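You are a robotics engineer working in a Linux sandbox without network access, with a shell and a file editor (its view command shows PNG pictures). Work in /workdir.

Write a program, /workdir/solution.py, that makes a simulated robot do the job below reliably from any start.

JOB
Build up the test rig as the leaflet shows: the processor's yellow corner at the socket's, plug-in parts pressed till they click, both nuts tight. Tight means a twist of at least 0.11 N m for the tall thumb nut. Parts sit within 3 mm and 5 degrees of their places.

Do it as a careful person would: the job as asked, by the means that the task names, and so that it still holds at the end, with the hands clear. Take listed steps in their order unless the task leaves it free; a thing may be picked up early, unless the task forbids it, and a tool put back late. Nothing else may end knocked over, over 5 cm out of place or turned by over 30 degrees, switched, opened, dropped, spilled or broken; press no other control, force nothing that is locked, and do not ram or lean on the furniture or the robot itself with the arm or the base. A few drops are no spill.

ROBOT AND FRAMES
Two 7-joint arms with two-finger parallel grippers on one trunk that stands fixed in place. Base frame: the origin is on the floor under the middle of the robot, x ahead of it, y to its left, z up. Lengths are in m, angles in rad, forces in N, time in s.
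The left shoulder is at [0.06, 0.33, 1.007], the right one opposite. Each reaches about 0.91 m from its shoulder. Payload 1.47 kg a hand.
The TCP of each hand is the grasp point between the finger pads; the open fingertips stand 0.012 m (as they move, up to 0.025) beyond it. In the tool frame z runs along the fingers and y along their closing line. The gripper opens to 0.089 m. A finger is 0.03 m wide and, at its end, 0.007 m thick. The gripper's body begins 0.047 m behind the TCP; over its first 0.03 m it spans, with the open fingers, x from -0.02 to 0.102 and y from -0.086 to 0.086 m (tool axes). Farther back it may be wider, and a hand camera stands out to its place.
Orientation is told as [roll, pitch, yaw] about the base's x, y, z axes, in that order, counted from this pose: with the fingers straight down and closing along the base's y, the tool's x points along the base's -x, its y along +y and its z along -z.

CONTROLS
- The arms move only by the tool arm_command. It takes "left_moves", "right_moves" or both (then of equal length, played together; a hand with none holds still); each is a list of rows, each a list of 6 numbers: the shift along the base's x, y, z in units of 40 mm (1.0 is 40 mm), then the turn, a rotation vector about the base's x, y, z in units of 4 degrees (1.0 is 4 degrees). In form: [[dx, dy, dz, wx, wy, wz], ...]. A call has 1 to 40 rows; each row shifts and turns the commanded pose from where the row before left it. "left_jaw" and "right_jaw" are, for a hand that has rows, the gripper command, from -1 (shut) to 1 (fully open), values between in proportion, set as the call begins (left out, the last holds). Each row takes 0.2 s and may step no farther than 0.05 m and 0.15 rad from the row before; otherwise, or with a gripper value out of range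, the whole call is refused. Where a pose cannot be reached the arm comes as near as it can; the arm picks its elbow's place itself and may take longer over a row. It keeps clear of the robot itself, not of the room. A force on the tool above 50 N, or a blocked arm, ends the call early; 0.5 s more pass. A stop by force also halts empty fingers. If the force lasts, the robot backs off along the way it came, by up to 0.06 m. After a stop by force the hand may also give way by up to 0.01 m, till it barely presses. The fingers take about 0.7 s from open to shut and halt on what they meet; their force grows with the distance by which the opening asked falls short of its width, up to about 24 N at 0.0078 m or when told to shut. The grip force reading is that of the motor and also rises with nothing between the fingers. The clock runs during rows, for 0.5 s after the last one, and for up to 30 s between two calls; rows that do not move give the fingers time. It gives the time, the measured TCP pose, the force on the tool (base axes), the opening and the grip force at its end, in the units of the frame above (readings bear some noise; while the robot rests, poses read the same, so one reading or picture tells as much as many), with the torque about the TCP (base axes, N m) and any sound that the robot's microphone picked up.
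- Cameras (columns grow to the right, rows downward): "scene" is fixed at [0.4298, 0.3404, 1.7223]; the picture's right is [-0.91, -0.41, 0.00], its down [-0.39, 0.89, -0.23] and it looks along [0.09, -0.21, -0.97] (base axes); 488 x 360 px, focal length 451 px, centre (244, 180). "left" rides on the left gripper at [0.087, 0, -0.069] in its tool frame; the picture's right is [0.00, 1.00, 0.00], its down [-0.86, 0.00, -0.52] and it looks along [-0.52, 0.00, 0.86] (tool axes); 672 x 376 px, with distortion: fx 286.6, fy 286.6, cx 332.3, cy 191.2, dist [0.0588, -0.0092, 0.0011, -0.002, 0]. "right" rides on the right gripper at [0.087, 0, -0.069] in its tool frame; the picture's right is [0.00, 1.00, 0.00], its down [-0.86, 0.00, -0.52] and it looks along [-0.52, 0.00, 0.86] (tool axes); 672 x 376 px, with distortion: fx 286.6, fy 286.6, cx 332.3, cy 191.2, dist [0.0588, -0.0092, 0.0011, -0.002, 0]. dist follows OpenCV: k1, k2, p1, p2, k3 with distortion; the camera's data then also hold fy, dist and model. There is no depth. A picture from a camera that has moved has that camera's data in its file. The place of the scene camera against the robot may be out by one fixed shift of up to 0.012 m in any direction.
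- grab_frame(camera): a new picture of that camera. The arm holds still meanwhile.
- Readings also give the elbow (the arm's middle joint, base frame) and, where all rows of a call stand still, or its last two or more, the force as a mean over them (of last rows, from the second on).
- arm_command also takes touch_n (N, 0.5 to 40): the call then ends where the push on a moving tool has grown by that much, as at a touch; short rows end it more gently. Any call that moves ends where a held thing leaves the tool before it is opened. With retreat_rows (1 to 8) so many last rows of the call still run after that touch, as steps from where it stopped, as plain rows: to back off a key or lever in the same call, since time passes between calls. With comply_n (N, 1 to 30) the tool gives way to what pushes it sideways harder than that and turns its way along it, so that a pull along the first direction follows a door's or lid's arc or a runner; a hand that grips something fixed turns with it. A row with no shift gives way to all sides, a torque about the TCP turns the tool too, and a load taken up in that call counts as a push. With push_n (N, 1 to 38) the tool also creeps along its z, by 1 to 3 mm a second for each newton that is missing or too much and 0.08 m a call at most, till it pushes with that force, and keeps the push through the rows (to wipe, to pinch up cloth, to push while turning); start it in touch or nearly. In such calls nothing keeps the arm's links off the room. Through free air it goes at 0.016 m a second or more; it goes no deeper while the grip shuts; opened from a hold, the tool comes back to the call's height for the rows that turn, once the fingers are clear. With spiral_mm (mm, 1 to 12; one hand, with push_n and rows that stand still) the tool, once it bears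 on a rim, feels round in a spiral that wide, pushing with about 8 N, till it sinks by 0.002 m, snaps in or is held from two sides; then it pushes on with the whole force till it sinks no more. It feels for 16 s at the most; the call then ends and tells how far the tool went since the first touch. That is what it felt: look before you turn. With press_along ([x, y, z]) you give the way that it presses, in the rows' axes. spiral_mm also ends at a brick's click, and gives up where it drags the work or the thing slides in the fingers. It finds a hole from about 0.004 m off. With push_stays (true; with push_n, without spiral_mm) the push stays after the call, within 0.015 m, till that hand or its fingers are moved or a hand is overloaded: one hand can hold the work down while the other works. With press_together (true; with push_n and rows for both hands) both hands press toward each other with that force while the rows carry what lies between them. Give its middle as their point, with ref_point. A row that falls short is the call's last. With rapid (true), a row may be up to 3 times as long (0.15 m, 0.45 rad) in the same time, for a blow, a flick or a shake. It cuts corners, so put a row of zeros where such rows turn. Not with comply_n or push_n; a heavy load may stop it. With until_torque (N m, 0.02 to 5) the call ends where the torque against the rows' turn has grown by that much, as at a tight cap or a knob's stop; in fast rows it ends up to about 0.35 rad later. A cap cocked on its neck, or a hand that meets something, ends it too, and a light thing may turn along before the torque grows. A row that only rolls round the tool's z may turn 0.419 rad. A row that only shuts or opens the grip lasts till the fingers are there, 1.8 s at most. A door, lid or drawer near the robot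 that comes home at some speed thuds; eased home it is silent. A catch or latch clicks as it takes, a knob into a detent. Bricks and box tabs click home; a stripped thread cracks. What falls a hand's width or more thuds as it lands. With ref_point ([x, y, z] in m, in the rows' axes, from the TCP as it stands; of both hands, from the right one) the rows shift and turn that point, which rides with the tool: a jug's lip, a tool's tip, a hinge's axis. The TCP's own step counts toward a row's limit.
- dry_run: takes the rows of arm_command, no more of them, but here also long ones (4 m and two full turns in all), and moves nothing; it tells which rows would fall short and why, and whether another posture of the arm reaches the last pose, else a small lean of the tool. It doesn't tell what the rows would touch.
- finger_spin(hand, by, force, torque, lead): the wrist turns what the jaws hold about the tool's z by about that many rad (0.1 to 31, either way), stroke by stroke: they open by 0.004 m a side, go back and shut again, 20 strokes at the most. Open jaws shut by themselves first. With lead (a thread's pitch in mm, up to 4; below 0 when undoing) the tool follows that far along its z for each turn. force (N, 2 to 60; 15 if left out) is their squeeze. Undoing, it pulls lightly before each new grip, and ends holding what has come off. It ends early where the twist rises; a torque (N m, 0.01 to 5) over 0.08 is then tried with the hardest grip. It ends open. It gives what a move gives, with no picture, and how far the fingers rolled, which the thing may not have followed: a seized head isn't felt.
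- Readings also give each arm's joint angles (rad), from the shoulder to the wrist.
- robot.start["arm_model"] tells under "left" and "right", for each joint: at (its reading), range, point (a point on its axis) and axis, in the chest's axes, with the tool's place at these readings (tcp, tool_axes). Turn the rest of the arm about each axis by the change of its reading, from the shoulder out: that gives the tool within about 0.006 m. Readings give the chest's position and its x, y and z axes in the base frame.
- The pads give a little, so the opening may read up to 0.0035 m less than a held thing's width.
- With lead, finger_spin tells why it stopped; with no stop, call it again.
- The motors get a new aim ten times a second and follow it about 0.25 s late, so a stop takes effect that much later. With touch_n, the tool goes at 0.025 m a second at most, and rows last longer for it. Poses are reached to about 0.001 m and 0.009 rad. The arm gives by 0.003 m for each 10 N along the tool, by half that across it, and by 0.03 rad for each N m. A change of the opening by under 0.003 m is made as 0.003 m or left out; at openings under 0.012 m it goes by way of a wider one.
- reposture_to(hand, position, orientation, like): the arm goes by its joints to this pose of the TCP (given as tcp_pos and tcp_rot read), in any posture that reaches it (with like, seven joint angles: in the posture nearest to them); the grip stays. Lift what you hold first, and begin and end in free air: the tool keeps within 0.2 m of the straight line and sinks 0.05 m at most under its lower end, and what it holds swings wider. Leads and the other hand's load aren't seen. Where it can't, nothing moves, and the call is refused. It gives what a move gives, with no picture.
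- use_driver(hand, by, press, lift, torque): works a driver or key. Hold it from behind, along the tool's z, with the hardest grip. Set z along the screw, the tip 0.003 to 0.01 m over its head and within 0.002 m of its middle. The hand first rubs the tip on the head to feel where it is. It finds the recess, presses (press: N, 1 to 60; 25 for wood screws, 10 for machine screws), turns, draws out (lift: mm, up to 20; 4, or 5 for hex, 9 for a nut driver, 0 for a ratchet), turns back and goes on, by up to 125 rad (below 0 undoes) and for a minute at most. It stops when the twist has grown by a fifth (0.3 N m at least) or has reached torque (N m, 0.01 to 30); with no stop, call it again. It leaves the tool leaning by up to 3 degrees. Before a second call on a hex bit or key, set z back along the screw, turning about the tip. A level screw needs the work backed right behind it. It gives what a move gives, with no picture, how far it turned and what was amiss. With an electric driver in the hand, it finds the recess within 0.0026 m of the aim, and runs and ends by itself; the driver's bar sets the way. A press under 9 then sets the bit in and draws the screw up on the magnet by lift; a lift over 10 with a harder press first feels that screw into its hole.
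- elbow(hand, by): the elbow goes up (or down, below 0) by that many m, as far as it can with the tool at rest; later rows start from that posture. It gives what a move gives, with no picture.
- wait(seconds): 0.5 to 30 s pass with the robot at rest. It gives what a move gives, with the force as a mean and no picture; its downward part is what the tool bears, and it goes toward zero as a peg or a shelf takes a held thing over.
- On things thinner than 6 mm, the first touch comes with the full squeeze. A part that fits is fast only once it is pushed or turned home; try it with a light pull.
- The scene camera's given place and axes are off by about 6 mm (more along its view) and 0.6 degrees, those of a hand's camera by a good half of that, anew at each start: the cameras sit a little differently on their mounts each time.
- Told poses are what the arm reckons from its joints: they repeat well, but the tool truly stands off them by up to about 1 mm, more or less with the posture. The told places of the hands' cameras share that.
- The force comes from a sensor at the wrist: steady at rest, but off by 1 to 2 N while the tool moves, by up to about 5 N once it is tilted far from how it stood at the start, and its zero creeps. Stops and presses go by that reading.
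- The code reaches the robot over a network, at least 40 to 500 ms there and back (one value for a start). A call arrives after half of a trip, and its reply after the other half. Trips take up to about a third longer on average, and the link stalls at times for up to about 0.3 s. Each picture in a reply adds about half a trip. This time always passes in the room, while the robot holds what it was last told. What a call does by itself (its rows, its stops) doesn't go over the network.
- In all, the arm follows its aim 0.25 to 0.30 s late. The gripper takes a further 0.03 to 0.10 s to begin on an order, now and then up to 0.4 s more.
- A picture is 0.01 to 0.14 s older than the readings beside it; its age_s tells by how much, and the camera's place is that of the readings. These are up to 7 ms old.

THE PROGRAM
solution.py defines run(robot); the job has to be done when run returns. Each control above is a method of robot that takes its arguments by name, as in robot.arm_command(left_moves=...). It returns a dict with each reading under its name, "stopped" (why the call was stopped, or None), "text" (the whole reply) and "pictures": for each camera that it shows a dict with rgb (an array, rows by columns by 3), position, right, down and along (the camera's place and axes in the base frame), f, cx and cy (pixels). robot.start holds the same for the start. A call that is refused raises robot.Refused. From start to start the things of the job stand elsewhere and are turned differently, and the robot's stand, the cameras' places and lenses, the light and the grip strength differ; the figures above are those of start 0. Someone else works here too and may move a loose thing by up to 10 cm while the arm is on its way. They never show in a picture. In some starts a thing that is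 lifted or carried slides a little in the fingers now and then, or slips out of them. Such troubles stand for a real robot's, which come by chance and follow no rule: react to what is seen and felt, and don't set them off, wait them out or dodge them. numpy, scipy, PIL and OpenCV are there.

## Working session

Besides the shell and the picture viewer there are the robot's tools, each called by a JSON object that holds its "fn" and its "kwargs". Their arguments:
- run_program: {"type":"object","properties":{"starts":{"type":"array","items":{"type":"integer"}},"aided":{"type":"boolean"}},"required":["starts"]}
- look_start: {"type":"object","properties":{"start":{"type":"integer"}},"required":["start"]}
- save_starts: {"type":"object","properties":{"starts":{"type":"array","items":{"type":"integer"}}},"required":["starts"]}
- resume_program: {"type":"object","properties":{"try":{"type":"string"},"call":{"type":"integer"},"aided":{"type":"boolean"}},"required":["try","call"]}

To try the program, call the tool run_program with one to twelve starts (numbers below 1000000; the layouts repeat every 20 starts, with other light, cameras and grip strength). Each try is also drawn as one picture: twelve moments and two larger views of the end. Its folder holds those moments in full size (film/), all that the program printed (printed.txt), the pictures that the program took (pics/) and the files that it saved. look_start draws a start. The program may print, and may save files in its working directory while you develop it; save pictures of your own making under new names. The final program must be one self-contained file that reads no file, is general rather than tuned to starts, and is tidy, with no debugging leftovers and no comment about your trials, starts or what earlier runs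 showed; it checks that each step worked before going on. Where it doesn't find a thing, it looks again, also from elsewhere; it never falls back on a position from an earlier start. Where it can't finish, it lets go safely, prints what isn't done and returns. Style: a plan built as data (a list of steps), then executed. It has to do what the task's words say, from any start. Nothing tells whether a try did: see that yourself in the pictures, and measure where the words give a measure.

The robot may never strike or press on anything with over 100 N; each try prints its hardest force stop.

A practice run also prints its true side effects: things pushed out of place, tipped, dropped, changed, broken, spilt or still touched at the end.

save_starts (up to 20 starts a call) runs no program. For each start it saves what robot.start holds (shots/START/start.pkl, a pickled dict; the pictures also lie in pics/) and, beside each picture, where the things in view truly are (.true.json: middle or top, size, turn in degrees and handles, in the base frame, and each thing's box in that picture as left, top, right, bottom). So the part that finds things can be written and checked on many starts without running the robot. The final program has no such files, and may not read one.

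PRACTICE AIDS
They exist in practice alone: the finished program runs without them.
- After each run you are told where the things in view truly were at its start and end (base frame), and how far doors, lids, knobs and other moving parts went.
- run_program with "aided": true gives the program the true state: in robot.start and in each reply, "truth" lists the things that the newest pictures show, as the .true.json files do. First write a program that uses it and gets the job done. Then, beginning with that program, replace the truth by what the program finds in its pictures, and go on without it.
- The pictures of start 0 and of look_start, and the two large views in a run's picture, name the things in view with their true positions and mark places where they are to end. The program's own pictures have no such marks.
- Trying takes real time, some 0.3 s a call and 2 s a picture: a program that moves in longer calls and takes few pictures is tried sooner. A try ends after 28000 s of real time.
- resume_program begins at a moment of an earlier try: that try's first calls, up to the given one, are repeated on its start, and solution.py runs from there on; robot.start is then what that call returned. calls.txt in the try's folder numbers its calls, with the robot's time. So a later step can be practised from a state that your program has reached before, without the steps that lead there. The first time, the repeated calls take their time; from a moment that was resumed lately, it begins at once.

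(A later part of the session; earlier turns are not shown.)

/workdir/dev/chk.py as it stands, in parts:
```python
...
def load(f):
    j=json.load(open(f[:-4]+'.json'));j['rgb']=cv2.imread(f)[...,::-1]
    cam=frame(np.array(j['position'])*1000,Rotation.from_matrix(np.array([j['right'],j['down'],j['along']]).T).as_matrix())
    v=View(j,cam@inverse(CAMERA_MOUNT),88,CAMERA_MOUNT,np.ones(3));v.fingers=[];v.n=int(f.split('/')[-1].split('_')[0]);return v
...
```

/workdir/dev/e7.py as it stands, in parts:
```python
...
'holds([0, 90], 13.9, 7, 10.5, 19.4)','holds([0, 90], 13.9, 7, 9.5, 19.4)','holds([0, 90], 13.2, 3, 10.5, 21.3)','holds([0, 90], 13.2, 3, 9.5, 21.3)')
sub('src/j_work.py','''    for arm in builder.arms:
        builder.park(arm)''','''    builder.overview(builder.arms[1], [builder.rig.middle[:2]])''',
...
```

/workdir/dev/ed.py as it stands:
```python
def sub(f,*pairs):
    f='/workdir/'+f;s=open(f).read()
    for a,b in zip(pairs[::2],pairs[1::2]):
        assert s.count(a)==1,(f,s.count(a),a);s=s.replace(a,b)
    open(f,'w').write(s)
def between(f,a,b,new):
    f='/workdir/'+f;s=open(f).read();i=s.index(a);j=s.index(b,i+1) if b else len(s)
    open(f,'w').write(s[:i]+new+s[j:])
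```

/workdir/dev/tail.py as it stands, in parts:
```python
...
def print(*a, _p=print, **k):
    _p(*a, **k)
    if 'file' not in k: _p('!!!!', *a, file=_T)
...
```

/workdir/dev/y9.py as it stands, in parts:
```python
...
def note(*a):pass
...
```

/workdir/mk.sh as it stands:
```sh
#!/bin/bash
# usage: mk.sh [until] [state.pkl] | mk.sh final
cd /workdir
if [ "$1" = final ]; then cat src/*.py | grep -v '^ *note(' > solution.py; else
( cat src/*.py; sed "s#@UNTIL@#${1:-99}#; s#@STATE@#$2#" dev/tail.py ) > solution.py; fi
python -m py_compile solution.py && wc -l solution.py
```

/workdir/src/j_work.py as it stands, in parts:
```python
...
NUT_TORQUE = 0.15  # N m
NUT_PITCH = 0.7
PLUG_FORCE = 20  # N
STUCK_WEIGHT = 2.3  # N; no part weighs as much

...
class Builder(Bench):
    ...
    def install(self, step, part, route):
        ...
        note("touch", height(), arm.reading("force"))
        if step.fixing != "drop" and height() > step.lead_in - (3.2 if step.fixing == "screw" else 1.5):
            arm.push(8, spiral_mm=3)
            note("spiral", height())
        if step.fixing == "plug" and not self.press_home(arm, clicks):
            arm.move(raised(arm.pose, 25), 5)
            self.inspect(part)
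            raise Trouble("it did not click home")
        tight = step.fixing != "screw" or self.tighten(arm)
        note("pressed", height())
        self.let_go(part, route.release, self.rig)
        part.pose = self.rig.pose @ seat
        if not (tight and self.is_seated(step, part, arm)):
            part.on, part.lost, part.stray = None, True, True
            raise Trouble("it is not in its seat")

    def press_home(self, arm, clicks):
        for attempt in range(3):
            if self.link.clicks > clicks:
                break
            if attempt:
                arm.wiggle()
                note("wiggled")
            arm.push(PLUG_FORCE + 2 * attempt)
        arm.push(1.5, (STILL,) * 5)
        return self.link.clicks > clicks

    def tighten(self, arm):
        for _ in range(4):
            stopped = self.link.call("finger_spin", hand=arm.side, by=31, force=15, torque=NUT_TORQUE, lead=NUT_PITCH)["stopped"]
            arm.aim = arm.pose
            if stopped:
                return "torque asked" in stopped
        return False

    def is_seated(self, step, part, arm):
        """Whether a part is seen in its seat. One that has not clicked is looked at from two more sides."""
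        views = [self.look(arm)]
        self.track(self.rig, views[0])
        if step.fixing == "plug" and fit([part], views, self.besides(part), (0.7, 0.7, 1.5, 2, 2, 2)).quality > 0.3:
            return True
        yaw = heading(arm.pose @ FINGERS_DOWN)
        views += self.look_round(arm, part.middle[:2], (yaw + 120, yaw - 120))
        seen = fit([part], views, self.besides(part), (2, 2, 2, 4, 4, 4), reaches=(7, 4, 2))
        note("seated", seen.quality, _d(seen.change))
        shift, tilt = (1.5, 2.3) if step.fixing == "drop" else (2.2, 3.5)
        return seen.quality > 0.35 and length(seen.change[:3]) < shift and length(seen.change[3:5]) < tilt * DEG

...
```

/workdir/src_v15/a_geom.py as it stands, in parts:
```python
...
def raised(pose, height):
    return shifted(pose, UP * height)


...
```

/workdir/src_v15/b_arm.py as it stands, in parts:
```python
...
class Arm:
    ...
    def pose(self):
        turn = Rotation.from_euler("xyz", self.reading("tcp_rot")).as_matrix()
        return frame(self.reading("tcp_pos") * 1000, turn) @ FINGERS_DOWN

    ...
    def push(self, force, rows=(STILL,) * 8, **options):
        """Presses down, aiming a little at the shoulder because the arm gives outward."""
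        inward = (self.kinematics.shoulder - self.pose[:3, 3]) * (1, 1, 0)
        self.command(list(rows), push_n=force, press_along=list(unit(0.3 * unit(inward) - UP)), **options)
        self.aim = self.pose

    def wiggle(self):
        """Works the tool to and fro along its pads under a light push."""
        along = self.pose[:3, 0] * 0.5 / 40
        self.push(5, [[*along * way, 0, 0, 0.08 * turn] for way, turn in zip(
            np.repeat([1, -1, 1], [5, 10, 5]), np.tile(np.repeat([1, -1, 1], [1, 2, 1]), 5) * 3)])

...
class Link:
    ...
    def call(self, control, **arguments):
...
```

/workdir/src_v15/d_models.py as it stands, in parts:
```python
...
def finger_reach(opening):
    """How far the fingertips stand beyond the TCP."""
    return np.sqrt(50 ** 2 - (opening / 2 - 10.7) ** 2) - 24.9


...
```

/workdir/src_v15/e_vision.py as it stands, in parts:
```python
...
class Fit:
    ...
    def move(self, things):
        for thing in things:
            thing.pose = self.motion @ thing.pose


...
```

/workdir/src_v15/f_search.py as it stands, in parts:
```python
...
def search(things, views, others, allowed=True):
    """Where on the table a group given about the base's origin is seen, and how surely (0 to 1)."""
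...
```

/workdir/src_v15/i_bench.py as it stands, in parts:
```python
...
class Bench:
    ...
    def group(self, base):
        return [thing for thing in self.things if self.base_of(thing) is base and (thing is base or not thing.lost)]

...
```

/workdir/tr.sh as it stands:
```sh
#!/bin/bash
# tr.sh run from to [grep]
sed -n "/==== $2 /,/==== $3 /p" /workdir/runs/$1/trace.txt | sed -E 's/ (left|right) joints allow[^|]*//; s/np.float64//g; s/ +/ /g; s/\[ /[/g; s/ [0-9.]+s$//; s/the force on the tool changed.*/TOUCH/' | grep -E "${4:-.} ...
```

View /workdir/v/o.png

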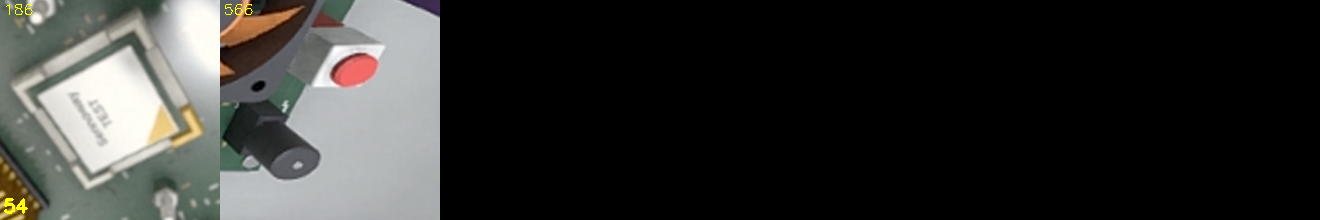

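```bash
cd /workdir && for s in 54 53 55 52; do echo $s; grep -B1 finger_spin runs/028_start$s/calls.txt | grep -v '^--' | tr '\n' ';'; echo; done; grep -h "fing " runs/022_start4[0-3]/trace.txt | cut -c1-420; cp solution.py /tmp/final_v15.py; cat > solution.py <<'E'
def run(robot):
    print(robot.start.get("text"), robot.start.get("stopped"))
    r = robot.grab_frame(camera="scene")
    for t in r.get("truth", []):
        if "nut" in t["name"] or "cooler" in t["name"]: print(t)
E
```

```text
54
227 442.4 s arm_command;228 503.7 s finger_spin;229 538.9 s finger_spin;260 584.1 s arm_command;261 644.3 s finger_spin;262 712.9 s finger_spin;263 736.3 s finger_spin;
53
206 398.3 s arm_command;207 458.1 s finger_spin;208 533.9 s finger_spin;236 582.6 s arm_command;237 643.5 s finger_spin;238 719.0 s finger_spin;
55
207 481.0 s arm_command;208 542.3 s finger_spin;209 609.3 s finger_spin;210 631.4 s finger_spin;239 684.8 s arm_command;240 745.3 s finger_spin;241 813.9 s finger_spin;242 836.2 s finger_spin;
52
190 333.8 s arm_command;191 393.6 s finger_spin;192 461.8 s finger_spin;193 484.7 s finger_spin;221 526.7 s arm_command;222 587.2 s finger_spin;223 655.3 s finger_spin;224 674.2 s finger_spin;
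190 473s fing l {'by': 31, 'force': 15, 'torque': 0.15, 'lead': 0.7} [528.8 168.8 820.5] F [ 0.3 -0.3 -0.1] w 27.9 fingers rolled: 20.944 | strokes: 7
191 550s fing l {'by': 31, 'force': 15, 'torque': 0.15, 'lead': 0.7} [528.7 168.8 819.9] F [ 0.1 -0.1 -0.4] w 27.9 fingers rolled: 17.314 | strokes: 8 | stopped: the twist at the wrist rose to the torque asked for
218 663s fing r {'by': 31, 'force': 15, 'torque': 0.15, 'lead': 0.7} [529.   84.5 821.8] F [ 0.3  0.4 -0.1] w 27.9 fingers rolled: 19.722 | strokes: 7
219 746s fing r {'by': 31, 'force': 15, 'torque': 0.15, 'lead': 0.7} [528.8  84.6 818.7] F [ 0.2  0.5 -0.2] w 27.9 fingers rolled: 17.959 | strokes: 9 | stopped: the twist at the wrist rose to the torque asked for
190 405s fing r {'by': 31, 'force': 15, 'torque': 0.15, 'lead': 0.7} [427.4  18.9 820.3] F [-0.3  0.3  0.3] w 27.9 fingers rolled: 19.897 | strokes: 7
191 480s fing r {'by': 31, 'force': 15, 'torque': 0.15, 'lead': 0.7} [427.4  18.7 819.4] F [-0.2  0.5  0.3] w 26.0 fingers rolled: 18.239 | strokes: 8 | stopped: the twist at the wrist rose to the torque asked for
220 588s fing r {'by': 31, 'force': 15, 'torque': 0.15, 'lead': 0.7} [427.  -64.8 818.1] F [ 0.2  0.2 -0.3] w 27.9 fingers rolled: 19.373 | strokes: 7
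221 656s fing r {'by': 31, 'force': 15, 'torque': 0.15, 'lead': 0.7} [424.2 -63.9 816.3] F [-0.1  0.3 -0.2] w 27.9 fingers rolled: 13.945 | strokes: 8
222 712s fing r {'by': 31, 'force': 15, 'torque': 0.15, 'lead': 0.7} [426.1 -63.5 817. ] F [-0.3  0.4  0. ] w 27.9 fingers rolled: 4.259 | strokes: 8 | stopped: the twist at the wrist rose to the torque asked for
204 410s fing l {'by': 31, 'force': 15, 'torque': 0.15, 'lead': 0.7} [421.6 120.1 821.5] F [-0.2 -0.6  0.7] w 27.9 fingers rolled: 19.024 | strokes: 7
205 478s fing l {'by': 31, 'force': 15, 'torque': 0.15, 'lead': 0.7} [421.9 120.4 818.1] F [-0.1 -0.5  0.4] w 27.9 fingers rolled: 18.85 | strokes: 7
206 498s fing l {'by': 31, 'force': 15, 'torque': 0.15, 'lead': 0.7} [422.  120.2 817.9] F [-0.2 -0.2  0.5] w 27.9 fingers rolled: 0.349 | strokes: 2 | stopped: the twist at the wrist rose to the torque asked for
236 603s fing r {'by': 31, 'force': 15, 'torque': 0.15, 'lead': 0.7} [423.8  35.6 821. ] F [-0.2 -0.1  0.2] w 27.9 fingers rolled: 17.453 | strokes: 7
237 670s fing r {'by': 31, 'force': 15, 'torque': 0.15, 'lead': 0.7} [424.6  36.1 818.5] F [-0.2 -0.2  0.2] w 27.9 fingers rolled: 18.85 | strokes: 7
238 693s fing r {'by': 31, 'force': 15, 'torque': 0.15, 'lead': 0.7} [424.1  35.9 818.4] F [ 0.2 -0.2  0.1] w 27.9 fingers rolled: 1.484 | strokes: 3 | stopped: the twist at the wrist rose to the torque asked for
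199 381s fing l {'by': 31, 'force': 15, 'torque': 0.15, 'lead': 0.7} [367.8 120.3 819.6] F [-0.3 -0.3  0.3] w 28.1 fingers rolled: 18.151 | strokes: 7
200 449s fing l {'by': 31, 'force': 15, 'torque': 0.15, 'lead': 0.7} [367.1 121.2 817.8] F [-0.3 -0.1  0. ] w 28.1 fingers rolled: 18.85 | strokes: 7
201 471s fing l {'by': 31, 'force': 15, 'torque': 0.15, 'lead': 0.7} [367.1 120.8 817.4] F [-0.4  0.  -0.1] w 28.1 fingers rolled: 1.501 | strokes: 3 | stopped: the twist at the wrist rose to the torque asked for
230 571s fing r {'by': 31, 'force': 15, 'torque': 0.15, 'lead': 0.7} [369.7  36.6 821.6] F [ 0.1 -0.2 -0.1] w 28.1 fingers rolled: 20.071 | strokes: 7
231 653s fing r {'by': 31, 'force': 15, 'torque': 0.15, 'lead': 0.7} [370.1  36.2 820.2] F [-0.1 -0.2 -0.2] w 28.1 fingers rolled: 17.802 | strokes: 9 | stopped: the twist at the wrist rose to the torque asked for
```

{"fn": "resume_program", "kwargs": {"try": "028_start54", "call": 229, "aided": true}}

```text
start 54: the program ran to its end; ended at 539 s after 1 calls; force stops 0; side effects: rig cooler is still touched; picture: runs/029_start54/film.png
truly, at the start (base frame, m): test rig middle [0.563, -0.041, 0.76], turned -94.0 degrees; test processor middle [0.354, -0.126, 0.76], turned -89.0 degrees; processor cooler middle [0.485, -0.224, 0.752], turned -96.0 degrees; memory module middle [0.501, 0.187, 0.765], turned 174.0 degrees; memory module middle [0.543, 0.183, 0.765], turned 174.0 degrees; graphics card middle [0.635, 0.172, 0.783], turned -96.0 degrees; network card middle [0.587, 0.211, 0.778], turned -96.0 degrees; flash drive middle [0.582, 0.131, 0.788], turned -96.0 degrees; round beeper middle [0.407, 0.241, 0.758], turned -96.0 degrees; start module middle [0.398, 0.162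, 0.759], turned -96.0 degrees; code display middle [0.454, 0.236, 0.765], turned -96.0 degrees; clock module middle [0.445, 0.156, 0.765], turned -96.0 degrees; square heat sink middle [0.379, -0.055, 0.747], turned 127.0 degrees; long heat sink middle [0.647, -0.262, 0.746], turned 110.0 degrees; tall thumb nut middle [0.335, -0.177, 0.764], turned 91.0 degrees; tall thumb nut middle [0.373, -0.213, 0.764], turned 91.0 degrees
truly, at the end (base frame, m): test rig middle [0.562, -0.041, 0.76], turned -94.0 degrees; processor cooler middle [0.528, -0.028, 0.779], turned -94.0 degrees; memory module middle [0.501, 0.187, 0.765], turned 174.0 degrees; memory module middle [0.543, 0.183, 0.765], turned 174.0 degrees; graphics card middle [0.635, 0.172, 0.783], turned -96.0 degrees; network card middle [0.587, 0.211, 0.778], turned -96.0 degrees; flash drive middle [0.582, 0.131, 0.788], turned -96.0 degrees; start module middle [0.398, 0.162, 0.759], turned -96.0 degrees; code display middle [0.454, 0.236, 0.765], turned -96.0 degrees; clock module middle [0.445, 0.156, 0.765], turned -96.0 degrees; square heat sink middle [0.616, -0.067, 0.767], turned 177.0 degrees; long heat sink middle [0.578, -0.03, 0.769], turned -93.0 degrees; tall thumb nut middle [0.53, 0.015, 0.788], turned 121.0 degrees; card holder middle [0.521, 0.185, 0.748], turned -96.0 degrees; test rig leaflet middle [0.838, -0.002, 0.873], turned -85.0 degrees; steel thumb nut middle [0.585, 0.54, 0.747], turned 90.0 degrees
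time: 538.9
left_tcp_pos: [0.33, 0.4803, 0.9999]
left_tcp_rot: [-0.002, 0.0, -1.571]
left_force: [-0.4, -0.7, 0.2]
left_mean force: [-0.33, -0.77, 0.22]
left_wrist_torque: [0.11, -0.07, -0.01]
left_width: 0.0299
left_grasp_force: 0.1
left_joint angles: [-0.504, -0.578, -0.002, 2.468, -0.002, 1.251, 1.065]
left_elbow: [-0.042, 0.274, 1.2809]
right_tcp_pos: [0.5299, 0.0149, 0.8171]
right_tcp_rot: [0.009, -0.002, 1.502]
right_force: [-0.6, -0.2, -0.2]
right_mean force: [-0.73, -0.02, -0.37]
right_wrist_torque: [0.03, -0.09, 0.0]
right_width: 0.0276
right_grasp_force: 0.1
right_joint angles: [0.84, 0.565, -0.244, 1.728, 0.178, 0.876, 2.155]
right_elbow: [0.203, -0.1899, 1.2271]
chest position: [0.0001, -0.0001, 1.0069]
chest axes: [[1.0, 0.0, 0.0], [0.0, 1.0, 0.0], [0.0, 0.0, 1.0]]
fingers rolled: 5.69
strokes: 4
stopped: the twist at the wrist rose to the torque asked for the twist at the wrist rose to the torque asked for
{'name': 'processor cooler', 'centre': [0.528, -0.028, 0.779], 'size': [0.104, 0.055, 0.024], 'yaw': -94.0, 'tilt': 0, 'foot_top_z': [0.767, 0.791]}
{'name': 'tall thumb nut', 'centre': [0.53, 0.015, 0.788], 'size': [0.018, 0.018, 0.033], 'yaw': 121.0, 'tilt': 0, 'foot_top_z': [0.772, 0.805]}
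{'name': 'tall thumb nut', 'centre': [0.373, -0.213, 0.764], 'size': [0.018, 0.018, 0.033], 'yaw': 91.0, 'tilt': 0, 'foot_top_z': [0.748, 0.781]}
```

```bash
cd /workdir && cp /tmp/final_v15.py solution.py && cat > dev/nz.py <<'E'
import glob,re,sys
for f in sorted(sum((glob.glob(f'/workdir/runs/{p}*/trace.txt') for p in sys.argv[1:]),[])):
    L=open(f).read().split('\n');out=None
    for i,l in enumerate(L):
        if l.startswith('====') :
            if out: print(f.split('/')[-2],*out)
            out=[l[5:6]] if 'nut' in l else None
        if out is None: continue
        m=re.search(r'\* (touch|spiral|pressed) ([-0-9.]+)',l)
        if m:
            z=next(re.search(r'\[ *([-0-9. ]+)\] F',x) for x in L[i::-1] if '] F' in x).group(1).split()
            out.append(f'{m.group(1)[:2]} {m.group(2)}'+(f' z{z[2]}' if m.group(1)!='pressed' else ''));xy=[float(a) for a in z[:2]] if m.group(1)!='pressed' else xy
        if ' fing ' in l:
            z=[float(a) for a in re.search(r'\[ *([-0-9. ]+)\] F',l).group(1).split()]
            out.append(f"| {z[2]} d{((z[0]-xy[0])**2+(z[1]-xy[1])**2)**.5:.1f} r{float(re.search(r'rolled: ([-0-9.]+)',l).group(1)):.1f}/{re.search(r'strokes: ([0-9]+)',l).group(1)}"+('T' if 'torque asked' in l else '?' if 'stopped' in l else ''))
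        m=re.search(r'\* seated ([0-9.]+) \[(.*)\]',l)
        if m: out.append('dz '+m.group(2).split()[2])
E
python dev/nz.py 017 022
```

```text
017_start24 4 to 4.42 z824. | 822.4 d0.6 r18.7/7 | 821.1 d0.5 r18.9/7 | 821.2 d0.5 r0.9/2T pr 1.62 dz -0.29
017_start24 5 to 4.84 z824.5 | 821.7 d0.5 r20.6/7 | 818.8 d1.0 r17.8/8T pr -0.86 dz -0.68
017_start25 4 to 5.07 z823.7 | 821.7 d0.2 r20.8/7 | 820.3 d0.2 r17.6/8T pr 1.67 dz -0.26
017_start25 5 to 4.41 z822.9 | 821.4 d1.1 r17.8/7 | 819.0 d0.9 r18.9/7 | 818.9 d0.5 r1.5/3T pr 0.41 dz -0.19
017_start26 4 to 6.17 z826.1 | 823.6 d2.4 r1.9/2? pr 3.67 to 4.75 z823.6 | 821.1 d1.0 r17.6/7 | 818.0 d0.9 r18.9/7 | 818.0 d0.9 r1.4/3T pr -0.85 dz -0.11
017_start26 5 to 5.86 z824.9 | 823.6 d0.6 r17.8/7 | 821.3 d0.5 r18.9/7 | 821.0 d0.1 r1.5/3T pr 1.96 dz 0.13
017_start27 4 to 4.55 z822.6 | 821.7 d1.1 r18.0/7 | 820.0 d0.8 r18.9/7 | 819.7 d0.3 r1.5/3T pr 1.65 dz -0.67
017_start27 5 to 5.81 z824.5 | 822.9 d0.7 r18.2/7 | 820.1 d0.6 r18.9/7 | 819.6 d1.0 r1.1/3T pr 0.91 dz -0.36
017_start28 4 to 3.64 z822.8 | 820.5 d0.6 r16.9/6 | 819.1 d1.0 r18.9/7 | 818.7 d1.3 r2.8/3T pr -0.46 dz -0.53
017_start28 5 to 9.0 z828.2 sp 5.1 z824.3 | 821.2 d0.4 r20.1/7 | 819.3 d0.4 r18.2/8T pr 0.1 dz -0.34
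017_start29 4 to 4.89 z823.5 | 820.8 d0.5 r18.2/7 | 817.4 d1.2 r18.9/7 | 817.0 d0.5 r1.1/3T pr -1.61 dz -0.22
017_start29 5 to 3.94 z823. | 820.7 d1.0 r19.7/7 | 818.8 d0.4 r18.2/8T pr -0.26 dz -0.24
017_start30 4 to 3.08 z822.8 | 821.0 d1.0 r17.6/7 | 819.2 d0.5 r18.9/7 | 819.3 d1.1 r2.2/3T pr -0.42 dz -0.42
017_start30 5 to 5.57 z824.2 | 821.6 d1.4 r20.1/7 | 818.1 d0.6 r18.2/8T pr -0.53 dz -0.25
017_start32 4 to 4.2 z823.6 | 820.7 d0.8 r20.6/7 | 818.3 d0.5 r17.6/8T pr -1.1 dz -0.11
017_start32 5 to 7.86 z826.6 sp 3.76 z822.5 | 820.4 d1.1 r20.8/7 | 819.1 d0.2 r17.3/8T pr 0.36 dz 0.37
017_start33 4 to 4.14 z823.1 | 820.5 d0.5 r19.5/7 | 818.1 d0.4 r18.3/8T pr -0.86 dz -0.65
017_start33 5 to 4.0 z825.4 | 823.3 d0.3 r20.4/7 | 822.3 d0.3 r17.7/8T pr 0.9 dz -0.46
017_start34 4 to 3.2 z822.6 | 821.1 d0.6 r17.5/7 | 819.2 d0.7 r18.9/7 | 819.2 d1.3 r2.1/3T pr -0.2 dz 0.06
017_start34 5 to 4.6 z823.5 | 821.7 d0.5 r20.1/7 | 819.4 d0.5 r18.2/8T pr 0.5 dz 0.29
017_start35 4 to 4.18 z822.5 | 820.9 d0.2 r20.6/7 | 817.9 d0.5 r17.6/8T pr -0.42 dz -0.48
017_start35 5 to 9.07 z827.8 sp 3.97 z822.7 | 820.5 d0.5 r20.8/7 | 818.7 d0.9 r17.3/8T pr -0.03 dz -0.37
022_start36 4 to 4.51 z822.5 | 821.2 d1.1 r20.2/7 | 820.1 d0.9 r18.2/8T pr 2.11 dz -0.35
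022_start36 5 to 4.73 z824.5 | 822.3 d0.6 r19.0/7 | 819.7 d0.4 r18.7/7 | 819.3 d0.4 r0.9/2T pr -0.47 dz -0.22
022_start37 4 to 5.37 z823.7 sp 4.97 z823.3 | 818.4 d1.4 r20.4/7 | 815.2 d0.1 r15.7/6 | 815.6 d0.0 r1.6/3T pr -2.73 dz -0.43
022_start37 5 to 4.85 z823.1 | 818.6 d0.9 r20.8/7 | 815.6 d0.9 r15.5/8 | 815.7 d0.3 r1.1/3T pr -2.55 dz -0.31
022_start38 4 to 5.12 z825.4 | 823.3 d0.7 r18.9/7 | 820.5 d0.6 r18.9/7 | 820.0 d0.4 r0.8/2T pr -0.28 dz 0.32
022_start38 5 to 5.18 z824.6 | 821.8 d1.1 r20.6/7 | 821.1 d0.5 r17.8/8T pr 1.68 dz 0.02
022_start39 4 to 4.43 z822.9 | 820.7 d0.6 r17.3/7 | 817.7 d1.1 r19.0/7 | 817.3 d1.1 r2.1/3T pr -1.17 dz -0.29
022_start39 5 to 4.66 z823.9 | 822.4 d0.7 r20.6/7 | 821.6 d1.1 r17.3/8T pr 2.36 dz -0.19
022_start40 4 to 4.41 z823.4 | 820.5 d0.3 r20.9/7 | 819.9 d0.3 r17.3/8T pr 0.91 dz 0.41
022_start40 5 to 3.59 z823.8 | 821.8 d0.6 r19.7/7 | 818.7 d0.5 r18.0/9T pr -1.51 dz -0.15
022_start41 4 to 7.66 z825.8 sp 3.76 z821.9 | 820.3 d0.7 r19.9/7 | 819.4 d0.6 r18.2/8T pr 1.26 dz -0.35
022_start41 5 to 7.86 z826.1 sp 3.46 z821.7 | 818.1 d0.3 r19.4/7 | 816.3 d3.3 r13.9/8 | 817.0 d1.8 r4.3/8T pr -1.24 dz 0.1
022_start42 4 to 5.78 z824.9 sp 5.48 z824.6 | 821.5 d0.3 r19.0/7 | 818.1 d0.7 r18.9/7 | 817.9 d0.7 r0.3/2T pr -1.22 dz -0.42
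022_start42 5 to 4.68 z823.5 | 821.0 d0.9 r17.5/7 | 818.5 d0.6 r18.9/7 | 818.4 d0.5 r1.5/3T pr -0.42 dz -0.39
022_start43 4 to 4.14 z822.2 | 819.6 d0.3 r18.2/7 | 817.8 d1.2 r18.9/7 | 817.4 d0.9 r1.5/3T pr -0.66 dz -0.58
022_start43 5 to 5.09 z823.5 | 821.6 d0.2 r20.1/7 | 820.2 d0.5 r17.8/9T pr 1.79 dz 0.05
022_start44 4 to 5.01 z824.5 | 822.8 d0.2 r20.2/7 | 821.5 d0.1 r17.5/9T pr 2.01 dz -0.04
022_start44 5 to 8.54 z826.9 sp 0.44 z818.8 | 816.4 d3.2 r16.2/8 | 816.5 d2.8 r8.2/8 | 817.2 d2.8 r11.0/11 | 816.6 d2.4 r2.2/3T pr -1.76 dz 0.15
022_start45 4 to 3.98 z824. | 821.8 d0.5 r17.5/7 | 819.0 d0.4 r18.9/7 | 819.1 d0.6 r1.5/3T pr -0.92 dz -0.26
022_start45 5 to 5.81 z825.2 sp 5.71 z825.1 | 823.4 d0.9 r20.1/7 | 820.3 d0.5 r18.2/8T pr 0.91 dz -0.22
022_start46 4 to 4.04 z823.4 | 821.0 d0.4 r17.6/7 | 818.8 d0.1 r18.9/7 | 818.1 d0.3 r1.5/3T pr -1.26 dz -0.36
022_start46 5 to 4.37 z823.5 | 821.1 d0.7 r17.8/7 | 819.2 d1.2 r18.9/7 | 818.6 d0.4 r1.5/3T pr -0.53 dz -0.17
022_start51 4 to 7.58 z826.1 sp 3.98 z822.5 | 818.9 d0.7 r19.9/7 | 816.6 d1.0 r18.2/8T pr -1.92 dz 0.05
022_start51 5 to 6.24 z824.3 sp 5.84 z823.9 | 822.0 d0.4 r16.8/6 | 819.0 d0.3 r18.9/7 | 818.7 d0.2 r2.5/3T pr 0.64 dz -0.14
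```

```bash
cd /workdir && python - <<'E'
import sys;sys.path.insert(0,'dev')
from ed import *
sub('src/j_work.py','''NUT_PITCH = 0.7
''','''NUT_PITCH = 0.7
SPIN_HEIGHT = 26  # of the fingertips over a nut's seat: on its knurl, and 5.5 over the cooler
''','self.tighten(arm)','self.tighten(arm, self.rig.pose @ seat)')
between('src/j_work.py','    def tighten(','    def is_seated(','''    def tighten(self, arm, seat):
        """Spins a nut down. The hand sinks as it turns, and a twist counts only while the fingers are clear of the cooler."""
        for _ in range(10):
            stopped = self.link.call("finger_spin", hand=arm.side, by=11, force=15, torque=NUT_TORQUE, lead=NUT_PITCH)["stopped"]
            arm.aim = arm.pose
            sunk = seat[2, 3] + SPIN_HEIGHT + finger_reach(arm.opening) - arm.pose[2, 3]
            if stopped and sunk < 3:
                return "torque asked" in stopped
            arm.move(raised(arm.pose, sunk))
        return False

''')
E
python - <<'E'
import json,glob
fs=sorted(glob.glob('/workdir/runs/028_start49/pics/*.json'),key=lambda p:int(p.split('/')[-1].split('_')[0]))
for f in fs[-42:-14]: print(f.split('/')[-1],json.load(open(f))['position'])
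E
sed -n '365,412p' runs/028_start49/calls.txt | tr '\n' ';'; grep -h -A1 "r1.9/2\|rolled: 1.9" runs/017_start26/trace.txt | cut -c1-400
```

```text
382_left.json [0.3814, 0.2389, 0.9452]
384_left.json [0.3809, 0.2388, 0.8919]
386_left.json [0.3813, 0.2387, 0.8819]
393_left.json [0.3183, -0.0145, 0.9578]
395_left.json [0.3191, -0.0132, 0.8987]
397_left.json [0.3193, -0.0131, 0.8835]
404_left.json [0.319, -0.0132, 0.9108]
408_left.json [0.3383, 0.1572, 0.9464]
410_left.json [0.3382, 0.1563, 0.8806]
412_left.json [0.3378, 0.1557, 0.8697]
418_left.json [0.3234, 0.1949, 0.9555]
421_left.json [0.3236, 0.1952, 0.8964]
423_left.json [0.3239, 0.1957, 0.8817]
433_left.json [0.3217, 0.1962, 0.9091]
437_left.json [0.3563, 0.2409, 0.9458]
439_left.json [0.3552, 0.2401, 0.8796]
441_left.json [0.3546, 0.24, 0.8682]
447_left.json [0.3015, 0.2262, 0.9551]
450_left.json [0.3006, 0.2265, 0.8964]
452_left.json [0.3011, 0.2255, 0.8812]
459_left.json [0.3005, 0.2254, 0.9072]
463_left.json [0.5702, 0.2125, 0.9457]
465_left.json [0.5668, 0.2102, 0.9278]
467_left.json [0.5656, 0.21, 0.9167]
473_left.json [0.5112, -0.0004, 0.98]
475_left.json [0.5109, -0.0051, 0.9238]
477_left.json [0.5108, -0.002, 0.9067]
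486_left.json [0.5109, -0.003, 0.9357]
365 946.6 s arm_command;366 946.8 s grab_frame;367 950.5 s arm_command;368 950.7 s grab_frame;369 952.4 s arm_command;370 952.6 s grab_frame;371 954.6 s arm_command;372 955.7 s arm_command;373 957.4 s arm_command;374 959.2 s arm_command;375 964.0 s reposture_to;376 964.2 s grab_frame;377 968.6 s arm_command;378 968.8 s grab_frame;379 971.5 s arm_command;380 971.7 s grab_frame;381 973.7 s arm_command;382 974.8 s arm_command;383 976.0 s arm_command;384 977.2 s arm_command;385 978.7 s arm_command;386 982.6 s arm_command;387 984.3 s arm_command;388 985.5 s arm_command;389 987.0 s arm_command;390 987.2 s grab_frame;391 991.4 s arm_command;392 996.2 s reposture_to;393 997.4 s arm_command;394 997.6 s grab_frame;395 1001.5 s arm_command;396 1001.7 s grab_frame;397 1003.5 s arm_command;398 1003.7 s grab_frame;399 1005.6 s arm_command;400 1007.0 s arm_command;401 1008.7 s arm_command;402 1010.5 s arm_command;403 1015.5 s reposture_to;404 1015.7 s grab_frame;405 1020.0 s arm_command;406 1020.3 s grab_frame;407 1022.7 s arm_command;408 1022.9 s grab_frame;409 1024.5 s arm_command;410 1027.0 s arm_command;411 1029.3 s arm_command;412 1031.1 s arm_command;187 384s fing r {'by': 31, 'force': 15, 'torque': 0.15, 'lead': 0.7} [563.6 -30.9 823.6] F [0.6 0.5 0.7] w 0.0 fingers rolled: 1.92 | strokes: 2 | stopped: the grip shut on nothing
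   * pressed 3.67
```

```bash
cd /workdir && cat > solution.py <<'E'
def run(robot):
    print([l for l in robot.start.get("text").split("\n") if not l.startswith(("right", "chest", "left_joint", "left_elbow"))])
    def show():
        for t in robot.grab_frame(camera="left").get("truth", []):
            if "start" in t["name"]: print(t)
    show()
    r = robot.arm_command(left_moves=[[0]*6]*8, push_n=24); print(r["left_tcp_pos"], r["left_force"], [l for l in r["text"].split("\n") if "heard" in l]); show()
E
```

```text
(no output)
```

{"fn": "resume_program", "kwargs": {"try": "028_start49", "call": 386, "aided": true}}

```text
start 49: the program ran to its end; ended at 986 s after 3 calls; force stops 0; side effects: rig starter is still touched; picture: runs/030_start49/film.png
truly, at the start (base frame, m): test rig middle [0.417, 0.07, 0.76], turned -91.0 degrees; test processor middle [0.283, -0.087, 0.76], turned -90.0 degrees; processor cooler middle [0.392, -0.155, 0.752], turned -93.0 degrees; memory module middle [0.43, 0.286, 0.765], turned -177.0 degrees; memory module middle [0.472, 0.288, 0.765], turned -177.0 degrees; graphics card middle [0.564, 0.293, 0.783], turned -87.0 degrees; network card middle [0.51, 0.324, 0.778], turned -87.0 degrees; flash drive middle [0.519, 0.244, 0.788], turned -87.0 degrees; round beeper middle [0.328, 0.324, 0.758], turned -87.0 degrees; start module middle [0.332, 0.244, 0.759], turned -87.0 degrees; code display middle [0.375, 0.326, 0.765], turned -87.0 degrees; clock module middle [0.38, 0.246, 0.765], turned -87.0 degrees; square heat sink middle [0.258, 0.045, 0.747], turned 30.0 degrees; long heat sink middle [0.365, -0.071, 0.746], turned 16.0 degrees; tall thumb nut middle [0.263, -0.138, 0.764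], turned 90.0 degrees; tall thumb nut middle [0.301, -0.174, 0.764], turned 90.0 degrees
truly, at the end (base frame, m): test rig middle [0.417, 0.07, 0.76], turned -91.0 degrees; processor cooler middle [0.382, 0.082, 0.779], turned 89.0 degrees; memory module middle [0.386, -0.014, 0.778], turned -91.0 degrees; memory module middle [0.386, 0.008, 0.778], turned -91.0 degrees; graphics card middle [0.564, 0.293, 0.783], turned -87.0 degrees; network card middle [0.51, 0.324, 0.778], turned -87.0 degrees; flash drive middle [0.519, 0.244, 0.788], turned -87.0 degrees; round beeper middle [0.328, 0.324, 0.758], turned -87.0 degrees; start module middle [0.322, 0.109, 0.771], turned 90.0 degrees; code display middle [0.319, 0.074, 0.778], turned -91.0 degrees; clock module middle [0.319, 0.036, 0.778], turned -91.0 degrees; square heat sink middle [0.472, 0.047, 0.767], turned 89.0 degrees; long heat sink middle [0.432, 0.082, 0.769], turned 89.0 degrees; tall thumb nut middle [0.382, 0.125, 0.787], turned 69.0 degrees; cooler fan middle [0.382, 0.082, 0.794], turned 178.0 degrees; card holder middle [0.45, 0.287, 0.748], turned -87.0 degrees
['time: 982.6', 'left_tcp_pos: [0.3216, 0.1094, 0.7964]', 'left_tcp_rot: [0.009, -0.008, -1.578]', 'left_force: [-0.3, -0.3, -0.5]', 'left_mean force: [0.49, -0.65, 5.86]', 'left_wrist_torque: [0.06, -0.03, 0.0]', 'left_width: 0.0139', 'left_grasp_force: 28.2', "left joints allow a turn about the tool's z of: [5.411, -0.698]", 'the left tool went since the first touch: [-0.0004, 0.0001, -0.004]', 'heard: snap', 'stopped in row 8 (left hand): it sank and bears again, or is held from two sides; the commanded pose is now the measured one']
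{'name': 'start module', 'centre': [0.322, 0.109, 0.773], 'size': [0.014, 0.014, 0.022], 'yaw': 90.0, 'tilt': 1, 'foot_top_z': [0.762, 0.784]}
[0.3221, 0.109, 0.7945] [-7.7, 6.4, 23.3] []
{'name': 'start module', 'centre': [0.322, 0.109, 0.771], 'size': [0.014, 0.014, 0.022], 'yaw': 90.0, 'tilt': 1, 'foot_top_z': [0.76, 0.782]}
```

```bash
cd /workdir && python - <<'E'
import sys;sys.path.insert(0,'dev')
from ed import *
sub('src/j_work.py','''            if self.link.clicks > clicks:
                break
            if attempt:
                arm.wiggle()
                note("wiggled")
            arm.push(PLUG_FORCE + 2 * attempt)
''','''            if attempt:
                arm.wiggle()
                note("wiggled")
            arm.push(PLUG_FORCE + 2 * attempt)
            if self.link.clicks > clicks:
                break
''')
E
./mk.sh 6
```

```text
2384 solution.py
```

{"fn": "run_program", "kwargs": {"starts": [54,37,41,44], "aided": true}}

```text
start 54: the program ran to its end; ended at 697 s after 235 calls; force stops 0; side effects: none; picture: runs/031_start54/film.png
truly, at the start (base frame, m): test rig middle [0.563, -0.041, 0.76], turned -94.0 degrees; test processor middle [0.354, -0.126, 0.76], turned -89.0 degrees; processor cooler middle [0.485, -0.224, 0.752], turned -96.0 degrees; memory module middle [0.501, 0.187, 0.765], turned 174.0 degrees; memory module middle [0.543, 0.183, 0.765], turned 174.0 degrees; graphics card middle [0.635, 0.172, 0.783], turned -96.0 degrees; network card middle [0.587, 0.211, 0.778], turned -96.0 degrees; flash drive middle [0.582, 0.131, 0.788], turned -96.0 degrees; round beeper middle [0.407, 0.241, 0.758], turned -96.0 degrees; start module middle [0.398, 0.162, 0.759], turned -96.0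 degrees; code display middle [0.454, 0.236, 0.765], turned -96.0 degrees; clock module middle [0.445, 0.156, 0.765], turned -96.0 degrees; square heat sink middle [0.379, -0.055, 0.747], turned 127.0 degrees; long heat sink middle [0.647, -0.262, 0.746], turned 110.0 degrees; tall thumb nut middle [0.335, -0.177, 0.764], turned 91.0 degrees; tall thumb nut middle [0.373, -0.213, 0.764], turned 91.0 degrees
truly, at the end (base frame, m): test rig middle [0.562, -0.041, 0.76], turned -94.0 degrees; test processor middle [0.527, -0.027, 0.765], turned -93.0 degrees; processor cooler middle [0.528, -0.026, 0.779], turned 87.0 degrees; memory module middle [0.501, 0.187, 0.765], turned 174.0 degrees; memory module middle [0.543, 0.183, 0.765], turned 174.0 degrees; graphics card middle [0.635, 0.172, 0.783], turned -96.0 degrees; network card middle [0.587, 0.211, 0.778], turned -96.0 degrees; flash drive middle [0.582, 0.131, 0.788], turned -96.0 degrees; clock module middle [0.445, 0.156, 0.765], turned -96.0 degrees; square heat sink middle [0.616, -0.067, 0.767], turned 176.0 degrees; long heat sink middle [0.578, -0.03, 0.769], turned -93.0 degrees; tall thumb nut middle [0.524, -0.069, 0.787], turned 113.0 degrees; cooler fan middle [0.577, -0.208, 0.746], turned -75.0 degrees; steel thumb nut middle [0.585, 0.54, 0.747], turned 90.0 degrees; steel thumb nut middle [0.615, 0.505, 0.747], turned 90.0 degrees; drive comb middle [0.6, 0.625, 0.748], turned -90.0 degrees
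Stopped at the fan: until. Not done: fan, first memory module, second memory module, clock module, code display, start module, beeper, graphics card, network card, flash drive.
cpu 61

start 37: the program ran to its end; ended at 727 s after 231 calls; force stops 0; side effects: none; picture: runs/031_start37/film.png
truly, at the start (base frame, m): test rig middle [0.633, 0.016, 0.76], turned -91.0 degrees; test processor middle [0.482, -0.15, 0.76], turned -101.0 degrees; processor cooler middle [0.597, -0.161, 0.752], turned -90.0 degrees; memory module middle [0.607, 0.233, 0.765], turned -179.0 degrees; memory module middle [0.649, 0.233, 0.765], turned -179.0 degrees; graphics card middle [0.742, 0.235, 0.783], turned -89.0 degrees; network card middle [0.689, 0.268, 0.778], turned -89.0 degrees; flash drive middle [0.695, 0.187, 0.788], turned -89.0 degrees; round beeper middle [0.507, 0.274, 0.758], turned -89.0 degrees; start module middle [0.508, 0.194, 0.759], turned -89.0 degrees; code display middle [0.555, 0.275, 0.765], turned -89.0 degrees; clock module middle [0.556, 0.195, 0.765], turned -89.0 degrees; square heat sink middle [0.855, -0.245, 0.747], turned -107.0 degrees; long heat sink middle [0.778, -0.148, 0.746], turned -145.0 degrees; tall thumb nut middle [0.452, -0.196, 0.764], turned 79.0 degrees; tall thumb nut middle [0.483, -0.238, 0.764], turned 79.0 degrees
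truly, at the end (base frame, m): test rig middle [0.633, 0.016, 0.76], turned -91.0 degrees; test processor middle [0.597, 0.028, 0.765], turned -91.0 degrees; processor cooler middle [0.597, 0.029, 0.779], turned -91.0 degrees; memory module middle [0.607, 0.233, 0.765], turned -179.0 degrees; memory module middle [0.649, 0.233, 0.765], turned -179.0 degrees; graphics card middle [0.742, 0.235, 0.783], turned -89.0 degrees; network card middle [0.689, 0.268, 0.778], turned -89.0 degrees; flash drive middle [0.695, 0.187, 0.788], turned -89.0 degrees; round beeper middle [0.507, 0.274, 0.758], turned -89.0 degrees; start module middle [0.508, 0.194, 0.759], turned -89.0 degrees; code display middle [0.555, 0.275, 0.765], turned -89.0 degrees; clock module middle [0.556, 0.195, 0.765], turned -89.0 degrees; square heat sink middle [0.687, -0.007, 0.767], turned -91.0 degrees; long heat sink middle [0.648, 0.027, 0.769], turned 89.0 degrees; tall thumb nut middle [0.598, 0.07, 0.787], turned -117.0 degrees; tall thumb nut middle [0.596, -0.014, 0.787], turned -70.0 degrees
Stopped at the fan: until. Not done: fan, first memory module, second memory module, clock module, code display, start module, beeper, graphics card, network card, flash drive.
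cpu 59

start 41: the program ran to its end; ended at 709 s after 238 calls; force stops 0; side effects: none; picture: runs/031_start41/film.png
truly, at the start (base frame, m): test rig middle [0.465, -0.035, 0.76], turned -90.0 degrees; test processor middle [0.31, -0.186, 0.76], turned -92.0 degrees; processor cooler middle [0.407, -0.24, 0.752], turned 102.0 degrees; memory module middle [0.433, 0.181, 0.765], turned -177.0 degrees; memory module middle [0.475, 0.183, 0.765], turned -177.0 degrees; graphics card middle [0.568, 0.187, 0.783], turned -87.0 degrees; network card middle [0.514, 0.218, 0.778], turned -87.0 degrees; flash drive middle [0.522, 0.138, 0.788], turned -87.0 degrees; round beeper middle [0.332, 0.22, 0.758], turned -87.0 degrees; start module middle [0.335, 0.14, 0.759], turned -87.0 degrees; code display middle [0.379, 0.222, 0.765], turned -87.0 degrees; clock module middle [0.383, 0.142, 0.765], turned -87.0 degrees; square heat sink middle [0.498, -0.213, 0.747], turned 92.0 degrees; long heat sink middle [0.629, -0.093, 0.746], turned 45.0 degrees; tall thumb nut middle [0.288, -0.236, 0.764], turned 88.0 degrees; tall thumb nut middle [0.324, -0.273, 0.764], turned 88.0 degrees
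truly, at the end (base frame, m): test rig middle [0.465, -0.035, 0.76], turned -90.0 degrees; processor cooler middle [0.429, -0.023, 0.779], turned 90.0 degrees; memory module middle [0.433, 0.181, 0.765], turned -177.0 degrees; memory module middle [0.475, 0.183, 0.765], turned -177.0 degrees; graphics card middle [0.568, 0.187, 0.783], turned -87.0 degrees; network card middle [0.514, 0.218, 0.778], turned -87.0 degrees; flash drive middle [0.522, 0.138, 0.788], turned -87.0 degrees; round beeper middle [0.332, 0.22, 0.758], turned -87.0 degrees; start module middle [0.335, 0.14, 0.759], turned -87.0 degrees; code display middle [0.379, 0.222, 0.765], turned -87.0 degrees; clock module middle [0.383, 0.142, 0.765], turned -87.0 degrees; square heat sink middle [0.52, -0.057, 0.767], turned 90.0 degrees; long heat sink middle [0.48, -0.023, 0.769], turned 90.0 degrees; tall thumb nut middle [0.429, 0.019, 0.787], turned 116.0 degrees; tall thumb nut middle [0.429, -0.065, 0.787], turned 111.0 degrees; cooler fan middle [0.297, 0.011, 0.746], turned -15.0 degrees
Stopped at the fan: until. Not done: fan, first memory module, second memory module, clock module, code display, start module, beeper, graphics card, network card, flash drive.
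cpu 70

start 44: the program ran to its end; ended at 710 s after 246 calls; force stops 0; side effects: none; picture: runs/031_start44/film.png
truly, at the start (base frame, m): test rig middle [0.597, 0.076, 0.76], turned -89.0 degrees; test processor middle [0.505, -0.103, 0.76], turned -87.0 degrees; processor cooler middle [0.653, -0.112, 0.752], turned 114.0 degrees; memory module middle [0.63, 0.301, 0.765], turned -179.0 degrees; memory module middle [0.672, 0.302, 0.765], turned -179.0 degrees; graphics card middle [0.764, 0.304, 0.783], turned -89.0 degrees; network card middle [0.711, 0.336, 0.778], turned -89.0 degrees; flash drive middle [0.718, 0.256, 0.788], turned -89.0 degrees; round beeper middle [0.529, 0.342, 0.758], turned -89.0 degrees; start module middle [0.53, 0.262, 0.759], turned -89.0 degrees; code display middle [0.577, 0.343, 0.765], turned -89.0 degrees; clock module middle [0.579, 0.263, 0.765], turned -89.0 degrees; square heat sink middle [0.811, -0.179, 0.747], turned -59.0 degrees; long heat sink middle [0.784, 0.124, 0.746], turned -164.0 degrees; tall thumb nut middle [0.488, -0.155, 0.764], turned 93.0 degrees; tall thumb nut middle [0.528, -0.189, 0.764], turned 93.0 degrees
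truly, at the end (base frame, m): test rig middle [0.596, 0.076, 0.76], turned -89.0 degrees; processor cooler middle [0.561, 0.088, 0.779], turned 91.0 degrees; memory module middle [0.63, 0.301, 0.765], turned -179.0 degrees; memory module middle [0.672, 0.302, 0.765], turned -179.0 degrees; graphics card middle [0.764, 0.304, 0.783], turned -89.0 degrees; network card middle [0.711, 0.336, 0.778], turned -89.0 degrees; flash drive middle [0.718, 0.256, 0.788], turned -89.0 degrees; round beeper middle [0.529, 0.342, 0.758], turned -89.0 degrees; start module middle [0.53, 0.262, 0.759], turned -89.0 degrees; code display middle [0.577, 0.343, 0.765], turned -89.0 degrees; clock module middle [0.579, 0.263, 0.765], turned -89.0 degrees; square heat sink middle [0.652, 0.055, 0.767], turned -89.0 degrees; long heat sink middle [0.611, 0.088, 0.769], turned 91.0 degrees; tall thumb nut middle [0.56, 0.129, 0.787], turned 23.0 degrees; tall thumb nut middle [0.561, 0.045, 0.787], turned -45.0 degrees; cooler fan middle [0.767, -0.107, 0.746], turned 141.0 degrees
Stopped at the fan: until. Not done: fan, first memory module, second memory module, clock module, code display, start module, beeper, graphics card, network card, flash drive.
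cpu 82
```

```bash
cd /workdir && python dev/nz.py 031; ./tr.sh 031_start37 4 5 'fing|arm_' 200 | tail -14; grep -h "pic.*\[" runs/031_start54/trace.txt | tail -2
```

```text
031_start37 4 to 4.64 z823.2 | 820.7 d0.4 r11.0/4 | 818.1 d0.7 r11.0/5 | 817.6 d0.6 r11.0/5 | 818.3 d0.4 r5.5/4T pr -0.26 dz -0.22
031_start41 4 to 4.07 z821.3 | 820.7 d0.3 r11.0/5 | 820.2 d0.4 r11.0/5 | 820.1 d2.4 r11.0/5 | 819.6 d1.0 r5.1/4T pr 2.37 dz -0.05
031_start44 4 to 7.68 z826.5 sp 3.68 z822.5 | 822.0 d0.5 r11.0/5 | 819.9 d0.3 r11.0/5 | 820.2 d0.4 r11.0/5 | 821.1 d1.2 r5.3/4T pr 2.28 dz -0.09
031_start54 4 to 4.08 z823.8 | 821.7 d0.4 r11.0/4 | 820.1 d1.1 r11.0/5 | 820.0 d0.8 r11.0/5 | 820.5 d0.4 r5.4/4T pr 0.78 dz -0.27
176 342s arm_ r {'touch_n': 5} [596. 70.8 851.3] F [0.1 0.7 0. ] w 18.0 
178 344s arm_ r {'touch_n': 5} [596.2 71. 836.8] F [-0.1 0.5 0. ] w 18.0 
180 347s arm_ r {'touch_n': 3.0} [596.5 71.2 830.6] F [0. 0.3 -0.2] w 18.0 
181 349s arm_ r {'touch_n': 2.5} [596.5 70.9 823.2] F [-0.1 0.3 0.5] w 18.0 stopped in row 7 (right hand): TOUCH
182 379s fing r {'by': 11, 'force': 15, 'torque': 0.15, 'lead': 0.7} [596.8 70.6 820.7] F [0. 0.5 0. ] w 28.1 fingers rolled: 10.996 | strokes: 4
183 381s arm_ r [596.8 70.6 820.7] F [0. 0.5 0.1] w 28.1 
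184 427s fing r {'by': 11, 'force': 15, 'torque': 0.15, 'lead': 0.7} [597.1 70.6 818.1] F [-0.1 0.6 0.1] w 28.1 fingers rolled: 10.996 | strokes: 5
185 429s arm_ r [597. 71. 820.7] F [-0.1 0.4 0.1] w 28.1 
186 475s fing r {'by': 11, 'force': 15, 'torque': 0.15, 'lead': 0.7} [597.1 71.1 817.6] F [-0.1 0.4 0.2] w 27.7 fingers rolled: 10.996 | strokes: 5
187 477s arm_ r [597.3 71.3 819.8] F [0. 0.6 0.1] w 27.7 
188 504s fing r {'by': 11, 'force': 15, 'torque': 0.15, 'lead': 0.7} [596.9 71. 818.3] F [-0.3 0.6 0.2] w 26.6 fingers rolled: 5.48 | strokes: 4 | stopped: the twist at the wrist rose to the torque as
189 505s arm_ r {'right_jaw': -0.42} [596.9 71. 818.4] F [-0.2 0.4 0.1] w 26.6 
190 507s arm_ r [596.9 71. 863.6] F [-0.2 0.7 0. ] w 26.6 
192 509s arm_ r [596.9 71.1 876. ] F [-0.3 0.7 0.1] w 26.6 
232 pic right ([0.53, 0.015, 0.787], -163.0, 0) ([0.524, -0.069, 0.787], 113.0, 0)
234 pic right ([0.53, 0.015, 0.787], -163.0, 0) ([0.524, -0.069, 0.787], 113.0, 0)
```

```bash
cd /workdir && grep -n "fing.*torque asked" runs/031_start41/trace.txt runs/031_start37/trace.txt | cut -c1-70; cat > solution.py <<'E'
import numpy as np
def run(robot):
    s = robot.start
    h = min(("left", "right"), key=lambda h: s[h + "_tcp_pos"][2])
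    def yaw():
        return [t["yaw"] for t in robot.grab_frame(camera=h).get("truth", []) if "tall" in t["name"] and t["centre"][2] > 0.78]
    def cmd(w, **k):
        return robot.arm_command(**{h + "_moves": [[0, 0, 0, 0, 0, w], [0] * 6, [0] * 6]}, **k)
    t0 = cmd(0)[h + "_wrist_torque"][2]
    print("open", t0, yaw(), [l for l in s["text"].split("\n") if "allow" in l])
    cmd(0, **{h + "_jaw": -1}); cmd(0)
    for k in range(12):
        r = cmd(-0.25)
        print(k, r[h + "_tcp_rot"][2], round(r[h + "_wrist_torque"][2] - t0, 3), yaw(), end=" | ")
        if abs(r[h + "_wrist_torque"][2] - t0) > 0.3: break
E
```

```text
runs/031_start41/trace.txt:321:194 494s fing r {'by': 11, 'force': 15,
runs/031_start41/trace.txt:374:229 692s fing r {'by': 11, 'force': 15,
runs/031_start37/trace.txt:311:188 504s fing r {'by': 11, 'force': 15,
runs/031_start37/trace.txt:363:222 708s fing r {'by': 11, 'force': 15,
```

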